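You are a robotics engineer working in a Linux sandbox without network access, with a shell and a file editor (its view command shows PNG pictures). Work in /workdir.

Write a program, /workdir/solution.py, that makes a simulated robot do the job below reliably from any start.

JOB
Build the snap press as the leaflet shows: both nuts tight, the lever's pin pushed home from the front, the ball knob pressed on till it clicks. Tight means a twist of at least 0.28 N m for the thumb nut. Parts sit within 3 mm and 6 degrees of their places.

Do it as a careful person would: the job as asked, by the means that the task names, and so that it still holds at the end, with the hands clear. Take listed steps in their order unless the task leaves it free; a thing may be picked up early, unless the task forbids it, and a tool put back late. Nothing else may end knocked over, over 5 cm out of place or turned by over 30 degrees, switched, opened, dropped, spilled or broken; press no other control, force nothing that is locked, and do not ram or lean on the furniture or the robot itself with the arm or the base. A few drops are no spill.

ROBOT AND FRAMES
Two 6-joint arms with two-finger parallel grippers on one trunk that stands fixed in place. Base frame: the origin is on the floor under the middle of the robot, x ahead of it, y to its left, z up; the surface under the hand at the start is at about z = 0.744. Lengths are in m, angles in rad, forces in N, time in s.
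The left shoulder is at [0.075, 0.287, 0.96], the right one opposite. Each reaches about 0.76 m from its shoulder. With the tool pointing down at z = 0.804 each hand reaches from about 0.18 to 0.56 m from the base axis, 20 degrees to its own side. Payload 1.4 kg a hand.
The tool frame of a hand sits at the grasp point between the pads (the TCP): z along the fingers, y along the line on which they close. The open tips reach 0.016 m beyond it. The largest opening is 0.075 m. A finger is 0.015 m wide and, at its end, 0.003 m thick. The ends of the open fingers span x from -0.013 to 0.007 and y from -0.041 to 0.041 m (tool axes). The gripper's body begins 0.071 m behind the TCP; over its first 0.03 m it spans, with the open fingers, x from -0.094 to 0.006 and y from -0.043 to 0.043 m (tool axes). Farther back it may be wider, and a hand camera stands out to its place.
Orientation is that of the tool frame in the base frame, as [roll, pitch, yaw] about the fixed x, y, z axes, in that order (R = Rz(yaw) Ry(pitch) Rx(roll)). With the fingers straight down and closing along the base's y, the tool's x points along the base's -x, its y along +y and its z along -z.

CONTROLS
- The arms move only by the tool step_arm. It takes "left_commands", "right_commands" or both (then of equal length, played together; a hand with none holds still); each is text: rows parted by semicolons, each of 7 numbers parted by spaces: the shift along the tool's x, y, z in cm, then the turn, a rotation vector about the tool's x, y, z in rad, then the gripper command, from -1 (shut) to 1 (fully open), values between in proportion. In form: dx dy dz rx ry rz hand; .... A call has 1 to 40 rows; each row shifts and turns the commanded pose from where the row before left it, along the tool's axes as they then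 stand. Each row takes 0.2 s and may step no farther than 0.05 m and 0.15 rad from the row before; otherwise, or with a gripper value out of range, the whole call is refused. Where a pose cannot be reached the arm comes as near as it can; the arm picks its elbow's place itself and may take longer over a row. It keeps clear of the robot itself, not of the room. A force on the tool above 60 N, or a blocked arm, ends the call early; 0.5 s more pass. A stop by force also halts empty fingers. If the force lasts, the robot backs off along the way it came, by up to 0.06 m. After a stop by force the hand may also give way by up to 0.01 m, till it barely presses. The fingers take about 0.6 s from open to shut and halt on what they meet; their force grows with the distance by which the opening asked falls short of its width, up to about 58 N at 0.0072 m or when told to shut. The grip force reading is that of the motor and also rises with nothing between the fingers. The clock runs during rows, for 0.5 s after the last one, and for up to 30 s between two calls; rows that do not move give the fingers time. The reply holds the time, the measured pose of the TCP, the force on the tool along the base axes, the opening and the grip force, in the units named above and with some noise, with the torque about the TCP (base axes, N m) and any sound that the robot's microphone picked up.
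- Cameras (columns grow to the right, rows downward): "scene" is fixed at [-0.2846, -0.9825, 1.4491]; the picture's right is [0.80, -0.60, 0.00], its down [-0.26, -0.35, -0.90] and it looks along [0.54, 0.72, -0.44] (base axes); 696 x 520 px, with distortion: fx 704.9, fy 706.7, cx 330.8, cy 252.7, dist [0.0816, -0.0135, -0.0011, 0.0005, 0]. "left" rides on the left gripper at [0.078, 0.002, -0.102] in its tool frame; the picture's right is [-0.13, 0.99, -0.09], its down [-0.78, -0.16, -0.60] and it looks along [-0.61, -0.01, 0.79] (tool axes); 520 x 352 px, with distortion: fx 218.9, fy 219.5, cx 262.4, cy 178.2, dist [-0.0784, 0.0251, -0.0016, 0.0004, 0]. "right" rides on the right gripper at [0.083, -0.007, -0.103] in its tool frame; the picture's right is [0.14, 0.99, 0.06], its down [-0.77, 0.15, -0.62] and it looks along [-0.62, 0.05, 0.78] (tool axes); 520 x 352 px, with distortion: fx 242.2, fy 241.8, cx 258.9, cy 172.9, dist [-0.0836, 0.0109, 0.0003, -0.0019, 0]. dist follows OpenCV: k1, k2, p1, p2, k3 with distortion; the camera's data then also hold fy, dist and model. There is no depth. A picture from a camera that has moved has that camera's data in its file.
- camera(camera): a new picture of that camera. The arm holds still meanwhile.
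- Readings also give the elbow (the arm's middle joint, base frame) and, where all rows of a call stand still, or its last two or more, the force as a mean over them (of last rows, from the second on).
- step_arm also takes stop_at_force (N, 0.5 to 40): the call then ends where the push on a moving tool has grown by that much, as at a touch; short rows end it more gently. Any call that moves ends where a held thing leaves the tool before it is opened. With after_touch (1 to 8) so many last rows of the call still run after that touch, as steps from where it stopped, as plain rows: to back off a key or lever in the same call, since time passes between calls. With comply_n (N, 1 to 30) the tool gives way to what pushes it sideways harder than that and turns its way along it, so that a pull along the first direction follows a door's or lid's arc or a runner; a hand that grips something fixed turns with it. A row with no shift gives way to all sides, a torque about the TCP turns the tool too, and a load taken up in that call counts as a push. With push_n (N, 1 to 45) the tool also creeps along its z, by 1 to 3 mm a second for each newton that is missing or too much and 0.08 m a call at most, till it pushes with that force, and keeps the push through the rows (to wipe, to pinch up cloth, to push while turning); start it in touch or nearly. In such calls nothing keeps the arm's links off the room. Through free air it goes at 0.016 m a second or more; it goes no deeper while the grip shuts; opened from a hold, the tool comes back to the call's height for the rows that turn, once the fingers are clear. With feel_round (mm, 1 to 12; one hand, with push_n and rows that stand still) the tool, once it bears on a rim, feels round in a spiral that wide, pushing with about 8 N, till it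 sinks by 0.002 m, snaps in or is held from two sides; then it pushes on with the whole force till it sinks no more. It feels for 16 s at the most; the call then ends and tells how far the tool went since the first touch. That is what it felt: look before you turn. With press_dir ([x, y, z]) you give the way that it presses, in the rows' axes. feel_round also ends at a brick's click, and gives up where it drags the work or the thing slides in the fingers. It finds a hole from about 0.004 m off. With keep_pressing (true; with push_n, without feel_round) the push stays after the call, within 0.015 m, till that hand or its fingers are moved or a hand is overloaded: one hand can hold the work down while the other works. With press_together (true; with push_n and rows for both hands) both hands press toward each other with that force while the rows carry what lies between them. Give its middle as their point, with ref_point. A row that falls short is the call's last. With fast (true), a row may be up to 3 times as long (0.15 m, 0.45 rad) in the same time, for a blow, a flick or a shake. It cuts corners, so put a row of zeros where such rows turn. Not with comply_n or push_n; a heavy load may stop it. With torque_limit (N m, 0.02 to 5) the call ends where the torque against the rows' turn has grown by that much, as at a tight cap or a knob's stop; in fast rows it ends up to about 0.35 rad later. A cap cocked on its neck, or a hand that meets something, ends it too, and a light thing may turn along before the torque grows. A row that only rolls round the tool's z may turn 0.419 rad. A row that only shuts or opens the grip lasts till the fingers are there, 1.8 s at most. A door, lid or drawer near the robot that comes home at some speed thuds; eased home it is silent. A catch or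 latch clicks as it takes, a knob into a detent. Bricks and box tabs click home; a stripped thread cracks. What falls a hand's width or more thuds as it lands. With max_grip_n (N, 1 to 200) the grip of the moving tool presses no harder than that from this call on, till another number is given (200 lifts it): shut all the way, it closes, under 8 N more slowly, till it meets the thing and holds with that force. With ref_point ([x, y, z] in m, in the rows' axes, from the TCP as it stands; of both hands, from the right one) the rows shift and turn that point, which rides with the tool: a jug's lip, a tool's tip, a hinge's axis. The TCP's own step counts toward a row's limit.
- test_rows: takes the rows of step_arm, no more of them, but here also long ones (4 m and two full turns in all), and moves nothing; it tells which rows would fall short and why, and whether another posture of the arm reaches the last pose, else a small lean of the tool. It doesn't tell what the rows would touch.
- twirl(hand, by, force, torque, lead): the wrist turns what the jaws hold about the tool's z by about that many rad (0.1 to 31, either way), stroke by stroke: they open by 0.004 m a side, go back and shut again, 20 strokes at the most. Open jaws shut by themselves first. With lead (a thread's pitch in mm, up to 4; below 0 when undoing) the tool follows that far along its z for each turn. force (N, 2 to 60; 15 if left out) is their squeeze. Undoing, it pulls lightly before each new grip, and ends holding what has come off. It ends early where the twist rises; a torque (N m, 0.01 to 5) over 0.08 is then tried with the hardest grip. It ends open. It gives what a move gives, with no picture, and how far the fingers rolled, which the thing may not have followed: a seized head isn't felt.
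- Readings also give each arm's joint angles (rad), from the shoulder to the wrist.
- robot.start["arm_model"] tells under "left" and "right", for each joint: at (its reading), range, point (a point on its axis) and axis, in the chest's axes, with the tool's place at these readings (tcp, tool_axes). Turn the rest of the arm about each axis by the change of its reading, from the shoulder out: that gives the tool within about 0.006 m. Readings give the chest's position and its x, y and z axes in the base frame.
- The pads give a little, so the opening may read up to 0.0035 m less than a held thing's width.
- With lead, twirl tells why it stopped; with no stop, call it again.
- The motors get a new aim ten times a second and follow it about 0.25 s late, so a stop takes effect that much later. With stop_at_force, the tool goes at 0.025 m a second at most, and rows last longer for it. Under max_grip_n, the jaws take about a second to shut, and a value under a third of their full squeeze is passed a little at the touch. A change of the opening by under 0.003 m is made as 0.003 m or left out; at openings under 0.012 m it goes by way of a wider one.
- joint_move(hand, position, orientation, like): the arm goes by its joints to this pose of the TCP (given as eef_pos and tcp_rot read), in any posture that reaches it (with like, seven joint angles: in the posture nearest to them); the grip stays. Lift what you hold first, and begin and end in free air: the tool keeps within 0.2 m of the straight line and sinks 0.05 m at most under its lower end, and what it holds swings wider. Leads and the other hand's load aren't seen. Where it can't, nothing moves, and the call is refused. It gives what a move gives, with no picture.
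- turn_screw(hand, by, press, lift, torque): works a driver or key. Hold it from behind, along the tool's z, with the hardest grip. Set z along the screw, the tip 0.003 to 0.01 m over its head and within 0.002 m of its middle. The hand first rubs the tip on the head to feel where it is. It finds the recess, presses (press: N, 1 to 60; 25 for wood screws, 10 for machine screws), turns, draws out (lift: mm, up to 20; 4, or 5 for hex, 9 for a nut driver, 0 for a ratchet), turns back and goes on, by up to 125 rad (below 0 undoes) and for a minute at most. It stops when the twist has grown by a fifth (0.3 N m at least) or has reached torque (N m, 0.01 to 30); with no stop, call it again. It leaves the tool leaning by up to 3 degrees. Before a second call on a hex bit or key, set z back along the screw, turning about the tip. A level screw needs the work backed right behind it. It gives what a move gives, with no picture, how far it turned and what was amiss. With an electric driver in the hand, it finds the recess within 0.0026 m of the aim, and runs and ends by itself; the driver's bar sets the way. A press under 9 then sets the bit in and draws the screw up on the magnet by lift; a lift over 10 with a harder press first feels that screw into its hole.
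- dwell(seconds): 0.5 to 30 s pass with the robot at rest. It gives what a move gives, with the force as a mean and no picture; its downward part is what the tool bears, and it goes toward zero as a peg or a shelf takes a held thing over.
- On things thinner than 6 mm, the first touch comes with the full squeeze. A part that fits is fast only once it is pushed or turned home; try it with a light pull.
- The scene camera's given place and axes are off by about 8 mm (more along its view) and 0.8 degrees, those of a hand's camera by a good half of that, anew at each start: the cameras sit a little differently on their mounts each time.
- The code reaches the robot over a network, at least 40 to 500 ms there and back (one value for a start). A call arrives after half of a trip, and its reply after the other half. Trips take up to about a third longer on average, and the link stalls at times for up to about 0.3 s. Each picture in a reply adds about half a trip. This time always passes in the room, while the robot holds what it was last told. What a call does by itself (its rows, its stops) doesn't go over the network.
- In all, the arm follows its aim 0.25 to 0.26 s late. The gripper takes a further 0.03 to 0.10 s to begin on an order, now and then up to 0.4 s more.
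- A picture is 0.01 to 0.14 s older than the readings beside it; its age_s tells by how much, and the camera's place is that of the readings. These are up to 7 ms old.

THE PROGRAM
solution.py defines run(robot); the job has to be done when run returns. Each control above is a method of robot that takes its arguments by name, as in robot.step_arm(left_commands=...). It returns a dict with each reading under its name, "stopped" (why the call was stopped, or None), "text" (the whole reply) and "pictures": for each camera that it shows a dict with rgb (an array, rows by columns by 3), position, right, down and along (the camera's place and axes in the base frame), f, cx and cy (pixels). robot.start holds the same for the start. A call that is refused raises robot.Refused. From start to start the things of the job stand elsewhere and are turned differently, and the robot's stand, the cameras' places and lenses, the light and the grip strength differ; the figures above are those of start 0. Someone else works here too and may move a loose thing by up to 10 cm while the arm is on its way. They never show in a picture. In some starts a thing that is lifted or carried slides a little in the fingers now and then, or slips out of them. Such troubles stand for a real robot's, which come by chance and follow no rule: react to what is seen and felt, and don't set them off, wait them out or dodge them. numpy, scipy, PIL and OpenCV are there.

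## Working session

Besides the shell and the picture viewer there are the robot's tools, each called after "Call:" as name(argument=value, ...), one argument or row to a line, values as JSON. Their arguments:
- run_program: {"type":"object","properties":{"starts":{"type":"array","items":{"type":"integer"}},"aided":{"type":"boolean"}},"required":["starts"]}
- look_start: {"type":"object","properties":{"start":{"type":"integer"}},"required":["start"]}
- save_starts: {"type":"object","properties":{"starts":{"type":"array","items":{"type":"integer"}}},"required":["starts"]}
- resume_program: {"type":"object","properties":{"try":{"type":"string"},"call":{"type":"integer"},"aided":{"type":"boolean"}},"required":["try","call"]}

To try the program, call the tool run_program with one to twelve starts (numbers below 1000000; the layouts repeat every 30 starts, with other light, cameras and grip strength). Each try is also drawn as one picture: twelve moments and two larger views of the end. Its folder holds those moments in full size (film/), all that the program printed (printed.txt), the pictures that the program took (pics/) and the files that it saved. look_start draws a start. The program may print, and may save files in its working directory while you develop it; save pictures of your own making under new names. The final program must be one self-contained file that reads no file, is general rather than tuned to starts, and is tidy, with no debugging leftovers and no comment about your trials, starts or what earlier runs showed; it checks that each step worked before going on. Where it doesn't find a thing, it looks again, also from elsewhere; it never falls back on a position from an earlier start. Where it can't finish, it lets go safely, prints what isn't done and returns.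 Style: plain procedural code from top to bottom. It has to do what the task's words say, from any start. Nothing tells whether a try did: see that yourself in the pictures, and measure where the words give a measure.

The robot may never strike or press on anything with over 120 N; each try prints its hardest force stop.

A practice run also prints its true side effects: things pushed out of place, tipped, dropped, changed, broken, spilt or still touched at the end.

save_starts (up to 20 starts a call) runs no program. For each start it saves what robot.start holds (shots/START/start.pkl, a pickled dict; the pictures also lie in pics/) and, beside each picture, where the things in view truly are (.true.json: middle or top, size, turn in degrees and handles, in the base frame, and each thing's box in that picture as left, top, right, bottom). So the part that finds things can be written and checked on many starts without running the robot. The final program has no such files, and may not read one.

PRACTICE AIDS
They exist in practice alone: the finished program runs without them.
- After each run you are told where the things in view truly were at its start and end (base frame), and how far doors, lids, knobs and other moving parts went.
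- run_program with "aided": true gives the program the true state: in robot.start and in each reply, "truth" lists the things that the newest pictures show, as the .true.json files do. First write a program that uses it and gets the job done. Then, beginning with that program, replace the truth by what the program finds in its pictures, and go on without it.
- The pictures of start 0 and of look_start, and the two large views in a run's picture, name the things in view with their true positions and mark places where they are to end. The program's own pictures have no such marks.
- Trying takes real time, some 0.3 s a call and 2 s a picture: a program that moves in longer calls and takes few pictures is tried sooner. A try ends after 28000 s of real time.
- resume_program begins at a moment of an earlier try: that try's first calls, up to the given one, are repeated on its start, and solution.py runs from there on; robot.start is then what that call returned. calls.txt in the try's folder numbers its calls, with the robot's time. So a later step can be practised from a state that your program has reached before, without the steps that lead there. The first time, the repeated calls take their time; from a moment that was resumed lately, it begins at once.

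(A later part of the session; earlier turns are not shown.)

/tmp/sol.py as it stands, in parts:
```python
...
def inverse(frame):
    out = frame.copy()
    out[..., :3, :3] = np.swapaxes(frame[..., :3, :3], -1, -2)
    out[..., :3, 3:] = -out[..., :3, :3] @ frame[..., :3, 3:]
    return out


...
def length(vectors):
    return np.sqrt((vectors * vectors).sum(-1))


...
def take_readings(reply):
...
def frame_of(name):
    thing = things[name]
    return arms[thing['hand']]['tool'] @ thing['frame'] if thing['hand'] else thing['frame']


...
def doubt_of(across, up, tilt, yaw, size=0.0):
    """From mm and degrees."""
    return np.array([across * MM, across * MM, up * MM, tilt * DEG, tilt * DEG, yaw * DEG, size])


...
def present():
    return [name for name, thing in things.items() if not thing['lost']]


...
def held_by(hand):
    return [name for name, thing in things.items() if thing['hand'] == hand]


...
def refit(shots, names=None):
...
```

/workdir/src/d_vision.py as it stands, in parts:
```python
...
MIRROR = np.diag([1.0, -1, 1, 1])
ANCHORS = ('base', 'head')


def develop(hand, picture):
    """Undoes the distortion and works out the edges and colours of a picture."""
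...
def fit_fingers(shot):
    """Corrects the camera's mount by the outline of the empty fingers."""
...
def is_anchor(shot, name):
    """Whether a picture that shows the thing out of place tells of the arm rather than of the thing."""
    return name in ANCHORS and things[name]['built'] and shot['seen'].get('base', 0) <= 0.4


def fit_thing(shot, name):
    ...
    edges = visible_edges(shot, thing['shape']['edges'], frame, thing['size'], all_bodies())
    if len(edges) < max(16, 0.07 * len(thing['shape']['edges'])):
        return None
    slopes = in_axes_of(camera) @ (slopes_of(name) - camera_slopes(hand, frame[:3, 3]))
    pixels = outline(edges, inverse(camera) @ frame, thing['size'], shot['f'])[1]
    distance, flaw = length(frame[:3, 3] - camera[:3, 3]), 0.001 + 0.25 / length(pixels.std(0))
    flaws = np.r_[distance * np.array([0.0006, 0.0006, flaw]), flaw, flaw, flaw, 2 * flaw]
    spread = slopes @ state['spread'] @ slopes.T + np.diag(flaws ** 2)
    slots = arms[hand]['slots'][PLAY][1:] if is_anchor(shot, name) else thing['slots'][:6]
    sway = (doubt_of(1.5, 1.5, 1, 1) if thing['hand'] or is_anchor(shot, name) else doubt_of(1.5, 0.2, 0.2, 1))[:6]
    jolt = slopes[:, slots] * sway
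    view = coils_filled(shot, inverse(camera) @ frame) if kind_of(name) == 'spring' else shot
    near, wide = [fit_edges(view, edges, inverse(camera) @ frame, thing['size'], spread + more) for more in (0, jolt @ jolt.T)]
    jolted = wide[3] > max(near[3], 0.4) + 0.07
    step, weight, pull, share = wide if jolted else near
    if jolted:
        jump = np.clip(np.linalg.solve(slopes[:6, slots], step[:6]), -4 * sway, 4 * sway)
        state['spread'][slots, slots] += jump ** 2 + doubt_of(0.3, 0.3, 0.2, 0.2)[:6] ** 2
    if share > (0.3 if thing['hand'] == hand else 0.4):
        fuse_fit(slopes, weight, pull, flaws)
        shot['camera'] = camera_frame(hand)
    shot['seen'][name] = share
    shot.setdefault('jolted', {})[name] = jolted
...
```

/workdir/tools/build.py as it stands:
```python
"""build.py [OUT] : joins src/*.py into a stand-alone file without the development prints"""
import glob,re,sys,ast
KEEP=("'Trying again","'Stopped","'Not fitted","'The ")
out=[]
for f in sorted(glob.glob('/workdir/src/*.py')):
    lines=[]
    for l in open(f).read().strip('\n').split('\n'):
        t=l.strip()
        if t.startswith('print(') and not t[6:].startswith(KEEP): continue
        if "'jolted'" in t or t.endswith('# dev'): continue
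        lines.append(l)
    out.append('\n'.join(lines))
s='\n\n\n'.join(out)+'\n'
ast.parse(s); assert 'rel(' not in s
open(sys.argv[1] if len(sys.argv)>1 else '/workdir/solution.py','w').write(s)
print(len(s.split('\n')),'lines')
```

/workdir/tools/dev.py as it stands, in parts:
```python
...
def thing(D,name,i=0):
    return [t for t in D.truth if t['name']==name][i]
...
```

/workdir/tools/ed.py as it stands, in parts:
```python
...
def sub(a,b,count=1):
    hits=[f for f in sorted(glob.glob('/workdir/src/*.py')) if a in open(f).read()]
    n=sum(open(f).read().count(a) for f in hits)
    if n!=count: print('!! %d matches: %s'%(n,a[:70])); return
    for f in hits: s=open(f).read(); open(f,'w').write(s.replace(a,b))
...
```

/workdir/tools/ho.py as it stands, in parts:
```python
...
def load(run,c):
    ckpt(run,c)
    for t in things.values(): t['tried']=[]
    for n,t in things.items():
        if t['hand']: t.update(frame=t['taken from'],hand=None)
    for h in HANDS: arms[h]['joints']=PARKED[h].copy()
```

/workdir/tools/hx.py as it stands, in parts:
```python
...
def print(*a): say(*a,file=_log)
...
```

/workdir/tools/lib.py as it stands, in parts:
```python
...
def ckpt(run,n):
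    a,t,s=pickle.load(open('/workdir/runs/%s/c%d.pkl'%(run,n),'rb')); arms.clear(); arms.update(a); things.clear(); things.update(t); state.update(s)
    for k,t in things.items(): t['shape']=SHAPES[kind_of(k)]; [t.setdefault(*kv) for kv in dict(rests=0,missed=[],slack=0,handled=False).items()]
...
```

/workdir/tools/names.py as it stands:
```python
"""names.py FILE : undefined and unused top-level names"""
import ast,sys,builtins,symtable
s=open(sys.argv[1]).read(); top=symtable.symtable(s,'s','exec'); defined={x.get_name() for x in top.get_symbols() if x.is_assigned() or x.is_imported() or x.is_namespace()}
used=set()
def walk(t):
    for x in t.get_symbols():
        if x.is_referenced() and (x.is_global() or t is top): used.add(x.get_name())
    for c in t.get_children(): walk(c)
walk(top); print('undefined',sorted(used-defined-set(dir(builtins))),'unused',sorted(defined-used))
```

```bash
cd /workdir; cat tools/lib.py; cat tools/hx.py; cat tools/driver.py; cat tools/ed.py; cat tools/lg.sh
```

```text
"""dev: loads the source parts into one namespace"""
import glob,pickle,sys,time,os
for _f in sorted(glob.glob('/workdir/src/*.py')): exec(compile(open(_f).read(),_f,'exec'))
np.set_printoptions(precision=3,suppress=True,linewidth=200)
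def tile(ims,n,path='/workdir/view/a.png'):
    ims=list(ims)
    while len(ims)%n: ims.append(ims[0]*0)
    cv2.imwrite(path,np.vstack([np.hstack(ims[i:i+n]) for i in range(0,len(ims),n)]))
def survey_shots(i): return pickle.load(open('/workdir/survey/%d.pkl'%i,'rb'))
def readpose(r,h): return pose(r[h+'_eef_pos'],Rotation.from_euler('xyz',r[h+'_tcp_rot']).as_rotvec())
def campose(p):
    M=np.eye(4); u,_,v=np.linalg.svd(np.c_[p['right'],p['down'],p['along']]); M[:3,:3]=u@v; M[:3,3]=p['position']; return M
def truth_of(S):
    out=[]
    for p in S:
        for t in p.get('truth') or []:
            if not any(o['name']==t['name'] and np.linalg.norm(np.subtract(o['centre'],t['centre']))<0.01 for o in out): out.append(t)
    return out
def draw(shot,k=2,names=None,extra=None):
    im=cv2.resize(np.uint8(np.clip(shot['rgb'][:,:,::-1],0,255)),None,fx=k,fy=k,interpolation=cv2.INTER_CUBIC)
    def dots(u,col):
        for a in u: cv2.circle(im,tuple(np.round(((a+.5)*k-.5)*8).astype(int).tolist()),5,col,-1,cv2.LINE_AA,3)
    for n in (present() if names is None else names):
        t=things[n]; e=visible_edges(shot,t['shape']['edges'],frame_of(n),t['size'],all_bodies())
        if len(e): dots(outline(e,inverse(shot['camera'])@frame_of(n),t['size'],shot['f'])[1],(0,255,255) if shot['seen'].get(n,1)>0.4 else (255,0,255))
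    if extra is not None: dots(extra,(255,255,0))
    return np.ascontiguousarray(im[::-1,::-1])
class Fake: pass
def fake_begin(S):
    r=Fake(); r.start=dict(S[0]['state'],pictures={'left':S[0],'right':S[1]}); begin(r)
def plot(series,w=520,h=260,title=''):
    im=np.full((h,w,3),255,np.uint8); lo=min(np.min(y) for y,_,_ in series); hi=max(np.max(y) for y,_,_ in series)+1e-9
    cv2.line(im,(0,int(h-10-(0-lo)/(hi-lo)*(h-20))),(w,int(h-10-(0-lo)/(hi-lo)*(h-20))),(220,220,220))
    for y,c,t in series:
        P=np.c_[np.linspace(5,w-5,len(y)),h-10-(np.array(y)-lo)/(hi-lo)*(h-20)].astype(np.int32); cv2.polylines(im,[P],False,[(0,0,255),(0,160,0),(255,0,0),(200,0,200),(0,170,220),(0,0,0)][c],t,cv2.LINE_AA)
    cv2.putText(im,'%s %.1f..%.1f'%(title,lo,hi),(4,12),0,.45,(0,0,0)); return im
import json
def ckpt(run,n):
    a,t,s=pickle.load(open('/workdir/runs/%s/c%d.pkl'%(run,n),'rb')); arms.clear(); arms.update(a); things.clear(); things.update(t); state.update(s)
    for k,t in things.items(): t['shape']=SHAPES[kind_of(k)]; [t.setdefault(*kv) for kv in dict(rests=0,missed=[],slack=0,handled=False).items()]
def picture(path):
    p=json.load(open(path[:-4]+'.json')); p['rgb']=cv2.imread(path)[:,:,::-1]; return p
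def loadshot(run,n):
    d=pickle.load(open('/workdir/runs/%s/s%04d.pkl'%(run,n),'rb')); arms.clear(); arms.update(d['arms']); things.clear(); things.update(d['things']); state.update(spread=np.float64(d['spread'])+1e-11*np.eye(len(d['spread'])),readings=d['readings'])
    for k,t in things.items(): t['shape']=SHAPES[kind_of(k)]; [t.setdefault(*kv) for kv in dict(rests=0,missed=[],slack=0,handled=False).items()]
    s=develop(d['hand'],d['picture']); s['grippers']=gripper_solids('left')+gripper_solids('right'); s['was']=d['seen']; return s
def replay(run,c,ns):
    """loads checkpoint c and gives the saved shots ns with cameras by that belief"""
    D=[pickle.load(open(f,'rb')) for f in sorted(glob.glob('/workdir/runs/%s/s0*.pkl'%run)+glob.glob('/workdir/runs/%s/s1*.pkl'%run)) if int(f[-8:-4]) in ns]
    ckpt(run,c); out=[]; now=state['readings']
    for d in D: take_readings(d['readings']); out.append(develop(d['hand'],d['picture']))
    take_readings(now); refit(out,['base']); return out
def dots(s,names,k=.6):
    im=cv2.resize(np.uint8(np.clip(s['rgb'][:,:,::-1],0,255)),None,fx=k,fy=k,interpolation=cv2.INTER_AREA)
    for nm in names:
        _,px,_,ok=outline(things[nm]['shape']['edges'],inverse(s['camera'])@frame_of(nm),things[nm]['size'],s['f'])
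        for u in px[ok]: cv2.circle(im,tuple(np.clip(u*k,-9,999).astype(int).tolist()),0,(0,0,255),-1)
    return np.ascontiguousarray(im[::-1,::-1])
def after(run,n0,ns):
    """belief as after shot n0; then develops the shots ns as if taken now"""
    loadshot(run,n0); out=[]
    for n in ns:
        d=pickle.load(open('/workdir/runs/%s/s%04d.pkl'%(run,n),'rb')); take_readings(d['readings']); out.append(develop(d['hand'],d['picture']))
    return out
def closeup(s,name,half=32,k=5,marks=True,gain=1.0):
    s['camera']=camera_frame(s['hand']); t=things[name]
    c=apply(inverse(s['camera'])@frame_of(name),t['shape']['middle'][None]*MM)[0]; c=(c[:2]/c[2]*s['f']+CANVAS/2)
    c=s.setdefault('focus',np.clip(c.round().astype(int),half,CANVAS-half))
    im=cv2.resize(np.uint8(np.clip(255*(np.maximum(s['rgb'][c[1]-half:c[1]+half,c[0]-half:c[0]+half,::-1],0)/255*gain)**.7,0,255)),None,fx=k,fy=k,interpolation=cv2.INTER_CUBIC)
    e=visible_edges(s,t['shape']['edges'],frame_of(name),t['size'],all_bodies())
    if marks and len(e):
        for a in outline(e,inverse(s['camera'])@frame_of(name),t['size'],s['f'])[1]: cv2.circle(im,tuple(np.round(((a-c+half+.5)*k-.5)*8).astype(int).tolist()),7,(0,255,255),-1,cv2.LINE_AA,3)
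    return np.ascontiguousarray(im[::-1,::-1])
"""dev harness: counts calls, saves annotated pictures and checkpoints"""
import os; os.environ['OMP_NUM_THREADS']='1'
import lib
from lib import *
_log=open('log.txt','w',1); say=print
def print(*a): say(*a,file=_log)
lib.print=print
class Rob:
    def __init__(s,r,n=0): s.r=r; s.n=n; s.start=r.start; s.Refused=r.Refused; s.truth={}; s.last=None
    def __getattr__(s,k):
        f=getattr(s.r,k)
        def g(**a):
            o=f(**a); s.n+=1; s.last=o
            for t in o.get('truth') or []: s.truth[t['name']]=t
            if k!='camera':
                ex=[l for l in o['text'].split('\n') if l and 'joints allow' not in l and not l.startswith(('time','left_','right_','chest','stops so far','head pan'))]
                if ex or o['stopped']: print('   [%d]'%s.n,o['stopped'] or '',' | '.join(ex)[:300])
            return o
        return g
_look=lib.look
QUIET=[0]
def look(hand,names=None):
    s=_look(hand,names); n=state['robot'].n
    pickle.dump(dict(hand=hand,picture=state['robot'].last['pictures'][hand],readings=state['readings'],arms=arms,spread=np.float32(state['spread']),things={k:{a:b for a,b in t.items() if a!='shape'} for k,t in things.items()},seen=s['seen']),open('s%04d.pkl'%n,'wb'))
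    if things: cv2.imwrite('a%04d%s.jpg'%(n,hand[0]),draw(s,2),[1,88])
    if not QUIET[0]: print('   look',n,hand[0],' '.join('%s%.0f%s'%(k[:2],v*100,'!'*int(s['jolted'][k])) for k,v in s['seen'].items()))
    return s
lib.look=look
def save(tag=''):
    n=state['robot'].n; print('CHECKPOINT',n,tag,'t=%.0f'%state['readings']['time'])
    pickle.dump((arms,{k:{a:b for a,b in t.items() if a!='shape'} for k,t in things.items()},{k:v for k,v in state.items() if k not in('robot','shots')}),open('c%d.pkl'%n,'wb'))
def restore(robot,run,n):
    a,t,s=pickle.load(open('/workdir/runs/%s/c%d.pkl'%(run,n),'rb')); arms.clear(); arms.update(a); things.clear(); things.update(t); state.update(s,robot=Rob(robot,n))
    for k,t in things.items(): t['shape']=SHAPES[kind_of(k)]
    [(t.setdefault('fast',False),[t.setdefault(*kv) for kv in dict(rests=0,missed=[],slack=0,handled=False).items()]) for t in things.values()]; [x.setdefault('adrift',True) for x in arms.values()]; things['base']['built']=True
    old=[arms[h]['read'] for h in HANDS]
    if 'left_eef_pos' in robot.start: take_readings(robot.start)
    print('restored; differs',[np.round(length(o[:3,3]-arms[h]['read'][:3,3])*1000,1) for o,h in zip(old,HANDS)])
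TN={'die table':'die table','fence':'edge fence','guide bar':'guide bar','head':'press head','lever':'press lever','knob':'ball knob','rack':'pin rack','peg board':'peg board','parts board':'parts board','spring':'return spring','nut':'thumb nut','lower die':'lower die','pin':'pivot pin','ram':'ram'}
def rel(name):
    """pose of a thing against its seat, mm and degrees"""
    d=difference(inverse(seat_of(name))@frame_of(name),pose()); return np.r_[d[:3]*1000,d[3:]/DEG].round(2)
lib.rel=rel; lib.save=save
def work(first,last):
    t0=time.time()
    try:
        if first is None: survey()
        for k,step in list(enumerate(STEPS))[first:last]:
            save('%d %s'%(k,step[-1])); carry_out(*step)
        if last>=len(STEPS): say('BUILT'); print('BUILT'); stand_clear('right'); stand_clear('left')
    except Trouble as e: say(e); print('STOPPED',e); save('stop'); stand_clear('right'); stand_clear('left')
    except Exception:
        import traceback; say(traceback.format_exc()[-300:]); print('CRASH',traceback.format_exc())
    save('end'); say(round(time.time()-t0))
import sys; sys.path.insert(0,'/workdir/tools')
from hx import *
def run(robot):
    begin(Rob(robot)); work(None,99)
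import glob
def sub(a,b,count=1):
    hits=[f for f in sorted(glob.glob('/workdir/src/*.py')) if a in open(f).read()]
    n=sum(open(f).read().count(a) for f in hits)
    if n!=count: print('!! %d matches: %s'%(n,a[:70])); return
    for f in hits: s=open(f).read(); open(f,'w').write(s.replace(a,b))
def func(text):
    """replaces the top-level function of the same name"""
    import re
    text=text.strip('\n')+'\n\n\n'; name=re.match(r'def (\w+)',text).group(1)
    for f in sorted(glob.glob('/workdir/src/*.py')):
        s=open(f).read(); m=re.search(r'^def %s\(.*?(?=^\S|\Z)'%name,s,re.S|re.M)
        if m: open(f,'w').write(s[:m.start()]+text+s[m.end():]); return
    print('!! no function',name)
#!/bin/bash
# lg.sh RUN FROM TO
grep -v '^       \[' /workdir/runs/$1/log.txt | awk '/look/{l=$2;next}{print l+0,$0}' | sed 's/  */ /g' | cut -c1-${4:-130} | awk -v a=${2:-0} -v b=${3:-9999} '$1>=a && $1<=b' | uniq -c | sed 's/^ *1 //'
```

```bash
cd /workdir; cat src/c_belief.py
```

```text
# ---------------------------------------------------------------- what is known
# A thing has a frame (in the room, or in the hand that holds it) and a size. An arm has errors:
# 6 joint offsets, 4 sags, 6 for its foot, 7 that change as it moves, and 6 for its camera's mount.

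ARM_DOUBT = np.r_[[0.02] * 3, [0.05] * 3, 0.001, 0.001, 0.005, 0.005, [0.006] * 3, [0.015] * 3,
                  0.002, [0.0005] * 3, [0.0025] * 3, [0.0045] * 3, [0.006] * 3]
PLAY = slice(16, 23)
REACH_DOUBT = np.r_[0, [0.01] * 3, [0.015] * 3]
BACKLASH = 0.003
arms = {}
things = {}
state = {}


def begin(robot):
    things.clear()
    state.update(robot=robot, spread=np.diag(np.r_[ARM_DOUBT, ARM_DOUBT, np.zeros(7 * 22)] ** 2))
    for k, hand in enumerate(HANDS):
        arms[hand] = dict(errors=np.zeros(len(ARM_DOUBT)), slots=np.arange(len(ARM_DOUBT)) + k * len(ARM_DOUBT),
                          opening=OPEN, bias=np.zeros(6), load=np.zeros(6), adrift=False)
        arms[hand]['errors'][6:10] = 0.0012, 0.0012, 0.008, 0.008
    take_readings(robot.start)
    for hand, arm in arms.items():
        arm.update(aim=arm['read'], mount=inverse(arm['read']) @ camera_reading(robot.start['pictures'][hand]))


def camera_reading(picture):
    axes = Rotation.from_matrix(np.c_[picture['right'], picture['down'], picture['along']])
    return pose(picture['position'], axes.as_rotvec())


def strain_of(hand, joints):
    """The joint torques with which a pressing arm bears on what it touches."""
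    arm = arms[hand]
    if not arm['load'].any():
        return np.zeros(6)
    lead = joints_for(hand, arm['aim']) - arm['bias'] - joints
    return STIFFNESS * (lead - np.clip(lead, -FRICTION / 2, FRICTION / 2))


def take_readings(reply):
    state['readings'] = reply
    for hand, arm in arms.items():
        read = pose(reply[hand + '_eef_pos'], Rotation.from_euler('xyz', reply[hand + '_tcp_rot']).as_rotvec())
        joints = joints_for(hand, read)
        weight = weight_torques(hand, joints) - reply.setdefault(hand + '_strain', strain_of(hand, joints))
        hanging = arm.get('joints', joints) + np.sign(weight) * (np.abs(weight) > 0.1) * 10
        joints = reply.setdefault(hand + '_links', np.clip(hanging, joints - BACKLASH, joints + BACKLASH))
        moved = np.abs(joints - arm.get('joints', joints))
        arm.update(read=read, joints=joints, width=reply[hand + '_width'], squeeze=reply[hand + '_grip_force'],
                   force=np.array(reply.get(hand + '_mean force', reply[hand + '_ft_force'])),
                   torque=np.array(reply[hand + '_ft_torque']))
        sag = weight[:, None] * np.eye(4)[[0, 0, 1, 2, 3, 3]]
        arm['to_joints'] = np.hstack([np.eye(6), sag, np.zeros((6, 6)), np.eye(6, 1), np.zeros((6, 12))])
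        arm['to_tool'] = np.hstack([np.zeros((6, 10)), lever_arm(read[:3, 3] - FOOT[hand]), np.eye(6, 13, 1)])
        kept = np.exp(-np.maximum(np.r_[moved[0], [moved.sum() / 40] * 6] - 0.0002, 0) / 0.02)
        slots, spread = arm['slots'][PLAY], state['spread']
        arm['errors'] = np.r_[arm['errors'][:PLAY.start], arm['errors'][PLAY] * kept, arm['errors'][PLAY.stop:]]
        spread[slots] *= kept[:, None]
        spread[:, slots] *= kept
        spread[slots, slots] += (1 - kept ** 2) * (ARM_DOUBT[PLAY] ** 2 + (REACH_DOUBT * max(STRETCHED + 0.9 - joints[2], 0)) ** 2)
    correct(np.zeros(len(state['spread'])))


def lever_arm(offset):
    """Carries a small step of a rigid body over to a point that lies at this offset."""
    out = np.eye(6)
    out[:3, 3:] = np.cross(offset, np.eye(3))
    return out


def in_axes_of(frame):
    out = np.eye(7)
    out[:6, :6] = np.kron(np.eye(2), frame[:3, :3].T)
    return out


def correct(change):
    for hand, arm in arms.items():
        errors = arm['errors'] = arm['errors'] + change[arm['slots']]
        arm['tool'] = nudged(tool_at(hand, arm['joints'] + arm['to_joints'] @ errors), arm['to_tool'] @ errors)
    for thing in things.values():
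        step = change[thing['slots']]
        thing['frame'] = nudged(thing['frame'], step)
        thing['size'] *= 1 + step[6]


def fuse(slopes, surprise, noise):
    """The Kalman update by a measurement that differs by surprise from what was expected."""
    cross = slopes @ state['spread']
    gain = np.linalg.solve(cross @ slopes.T + np.diag(np.square(noise) + np.zeros(len(slopes))), cross).T
    spread = state['spread'] - gain @ cross
    state['spread'] = (spread + spread.T) / 2
    correct(gain @ surprise)


def snapshot():
    """All that is believed now, to come back to after trying a guess."""
    return [dict(entry) for entry in (*arms.values(), *things.values())], state['spread'].copy()


def recall(saved):
    for entry, kept in zip((*arms.values(), *things.values()), saved[0]):
        entry.update(kept)
    state['spread'] = saved[1].copy()


def camera_frame(hand):
    arm = arms[hand]
    return arm['tool'] @ nudged(arm['mount'], arm['errors'][-6:])


def frame_of(name):
    thing = things[name]
    return arms[thing['hand']]['tool'] @ thing['frame'] if thing['hand'] else thing['frame']


def tool_slopes(hand, point):
    """How a point that rides with the tool shifts and turns with each unknown."""
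    arm = arms[hand]
    out = np.zeros((7, len(state['spread'])))
    out[:6, arm['slots']] = lever_arm(point - arm['tool'][:3, 3]) @ (jacobian(hand, arm['joints']) @ arm['to_joints'] + arm['to_tool'])
    return out


def camera_slopes(hand, point):
    out = tool_slopes(hand, point)
    out[:6, arms[hand]['slots'][-6:]] = lever_arm(point - camera_frame(hand)[:3, 3]) @ in_axes_of(arms[hand]['tool']).T[:6, :6]
    return out


def slopes_of(name, point=None):
    thing, origin = things[name], frame_of(name)[:3, 3]
    out = np.eye(7, len(state['spread']), thing['slots'][0])
    if thing['hand']:
        out = in_axes_of(arms[thing['hand']]['tool']).T @ out + tool_slopes(thing['hand'], origin)
    if point is not None:
        out[:6] = lever_arm(point - origin) @ out[:6]
    return out


def believe(name, frame, size, slopes, doubt, hand=None):
    """Sets a thing anew: it follows the other unknowns by slopes, and is doubted beyond that."""
    slots = 2 * len(ARM_DOUBT) + 7 * len(things) + np.arange(7)
    thing = things.setdefault(name, dict(slots=slots, shape=SHAPES[kind_of(name)], built=name == 'base', fast=False,
                                         tried=[], missed=[], rests=0, slack=0, handled=False))
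    if hand:
        frame, slopes = inverse(arms[hand]['tool']) @ frame, in_axes_of(arms[hand]['tool']) @ slopes
    thing.update(frame=frame, size=size, hand=hand, lost=False)
    spread, slots = state['spread'], thing['slots']
    cross = slopes @ spread
    spread[slots], spread[:, slots] = cross, cross.T
    spread[np.ix_(slots, slots)] = cross @ slopes.T
    loosen(name, doubt)


def loosen(name, doubt):
    slots = things[name]['slots']
    state['spread'][slots, slots] += np.square(doubt) + 1e-12


def doubt_of(across, up, tilt, yaw, size=0.0):
    """From mm and degrees."""
    return np.array([across * MM, across * MM, up * MM, tilt * DEG, tilt * DEG, yaw * DEG, size])


def believe_on(name, support, place, doubt):
    """Sets a thing at a place (mm) in the frame of its support."""
    frame = placed(support, place)
    believe(name, frame, things[support]['size'], slopes_of(support, frame[:3, 3]), doubt)


def scaled(place, size):
    out = place.copy()
    out[..., :3, 3] *= size * MM
    return out


def placed(support, place):
    return frame_of(support) @ scaled(place, things[support]['size'])


def kind_of(name):
    return name.rstrip(' 12')


def built():
    return [name for name, thing in things.items() if thing['built']]


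def present():
    return [name for name, thing in things.items() if not thing['lost']]


def table_height():
    return things['base']['frame'][2, 3]
```

```bash
cd /workdir/tools; python - <<'E'
from ed import *
sub("""    slots = arms[hand]['slots'][PLAY][1:] if is_anchor(shot, name) else thing['slots'][:6]
    sway = (doubt_of(1.5, 1.5, 1, 1) if thing['hand'] or is_anchor(shot, name) else doubt_of(1.5, 0.2, 0.2, 1))[:6]
""","""    slots = arms[hand]['slots'][PLAY][1:] if is_anchor(shot, name) else thing['slots'][:6]
    resting = not (thing['hand'] or is_anchor(shot, name))
    sway = (doubt_of(1.5, 0.2, 0.2, 1) if resting else doubt_of(1.5, 1.5, 1, 1))[:6]
""")
sub("""    jolted = wide[3] > max(near[3], 0.4) + 0.07
""","""    jolted = wide[3] > max(near[3], 0.4) + 0.07 and not (resting and distance > FAR)
""")
sub("""ANCHORS = ('base', 'head')
""","""ANCHORS = ('base', 'head')
FAR = 0.3
""")
E
cat > /tmp/drift.py <<'E'
import os; os.environ['OMP_NUM_THREADS']='1'
import lib
from lib import *
run=sys.argv[1]; lib.FAR=float(sys.argv[2]); skip=float(sys.argv[3])
cs=sorted(int(os.path.basename(f)[1:-4]) for f in glob.glob('/workdir/runs/%s/c*.pkl'%run))
ckpt(run,cs[0]); state['robot']=None
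def relp(k): return (inverse(frame_of('base'))@frame_of(k))[:3,3]*1000
p0={k:relp(k) for k in things}; worst={k:0 for k in things}; gone=set()
for f in sorted(glob.glob('/workdir/runs/%s/s[0-9]*.pkl'%run)):
    n=int(f[-8:-4])
    if n<=cs[0]: continue
    D=pickle.load(open(f,'rb'))
    for k,t in D['things'].items():
        if k!='base' and (t['hand'] or t['built'] or t['handled']): gone.add(k)
        if k in gone: things[k].update(frame=t['frame'],hand=t['hand'],lost=t['lost'],built=t['built'])
    if 'nut 1' in gone and 'nut 2' in gone: break
    take_readings(D['readings']); s=develop(D['hand'],D['picture'])
    if not held_by(D['hand']): fit_fingers(s)
    names=[k for k in present() if k not in gone and (k=='base' or length(frame_of(k)[:3,3]-s['camera'][:3,3])<skip)]
    refit([s],names)
    for k in names: worst[k]=max(worst[k],length(relp(k)-p0[k]))
print(run,sys.argv[2:],{k:round(v,1) for k,v in worst.items() if v>2.5})
E
nproc; for r in 057_start171 057_start169; do for a in "9 9" "0.3 9" "0.3 0.4"; do (timeout 550 python - $r $a < /tmp/drift.py 2>&1 | tail -3) & done; done; wait
```

```text
2
057_start171 ['0.3', '0.4'] {'spring 1': np.float64(11.6), 'rack': np.float64(4.1), 'head': np.float64(3.6), 'die table': np.float64(3.9), 'fence': np.float64(3.6)}
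057_start169 ['0.3', '0.4'] {'spring 2': np.float64(3.5), 'peg board': np.float64(4.6), 'nut 1': np.float64(5.8), 'nut 2': np.float64(4.3), 'guide bar': np.float64(2.7), 'die table': np.float64(5.8)}
057_start171 ['9', '9'] {'peg board': np.float64(4.5), 'nut 1': np.float64(9.0), 'pin': np.float64(4.7), 'head': np.float64(3.4), 'die table': np.float64(3.9), 'fence': np.float64(4.1)}
057_start171 ['0.3', '9'] {'rack': np.float64(4.2), 'ram': np.float64(2.6), 'pin': np.float64(2.9), 'head': np.float64(3.4), 'die table': np.float64(3.9), 'fence': np.float64(4.4)}
057_start169 ['9', '9'] {'spring 2': np.float64(17.0), 'peg board': np.float64(4.6), 'rack': np.float64(2.9), 'nut 1': np.float64(5.6), 'nut 2': np.float64(18.8), 'pin': np.float64(10.2), 'guide bar': np.float64(2.7), 'die table': np.float64(5.8), 'knob': np.float64(2.6)}
057_start169 ['0.3', '9'] {'spring 2': np.float64(3.2), 'peg board': np.float64(4.9), 'nut 1': np.float64(5.5), 'nut 2': np.float64(4.2), 'guide bar': np.float64(2.7), 'die table': np.float64(5.8)}
```

```bash
cd /workdir; cp tools/driver.py solution.py; python tools/build.py /tmp/s.py; python tools/names.py /tmp/s.py; df -h /workdir | tail -1
```

```text
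2373 lines
undefined [] unused ['run', 'set_in']
/dev/vda        252G   39G   43G  48% /
```

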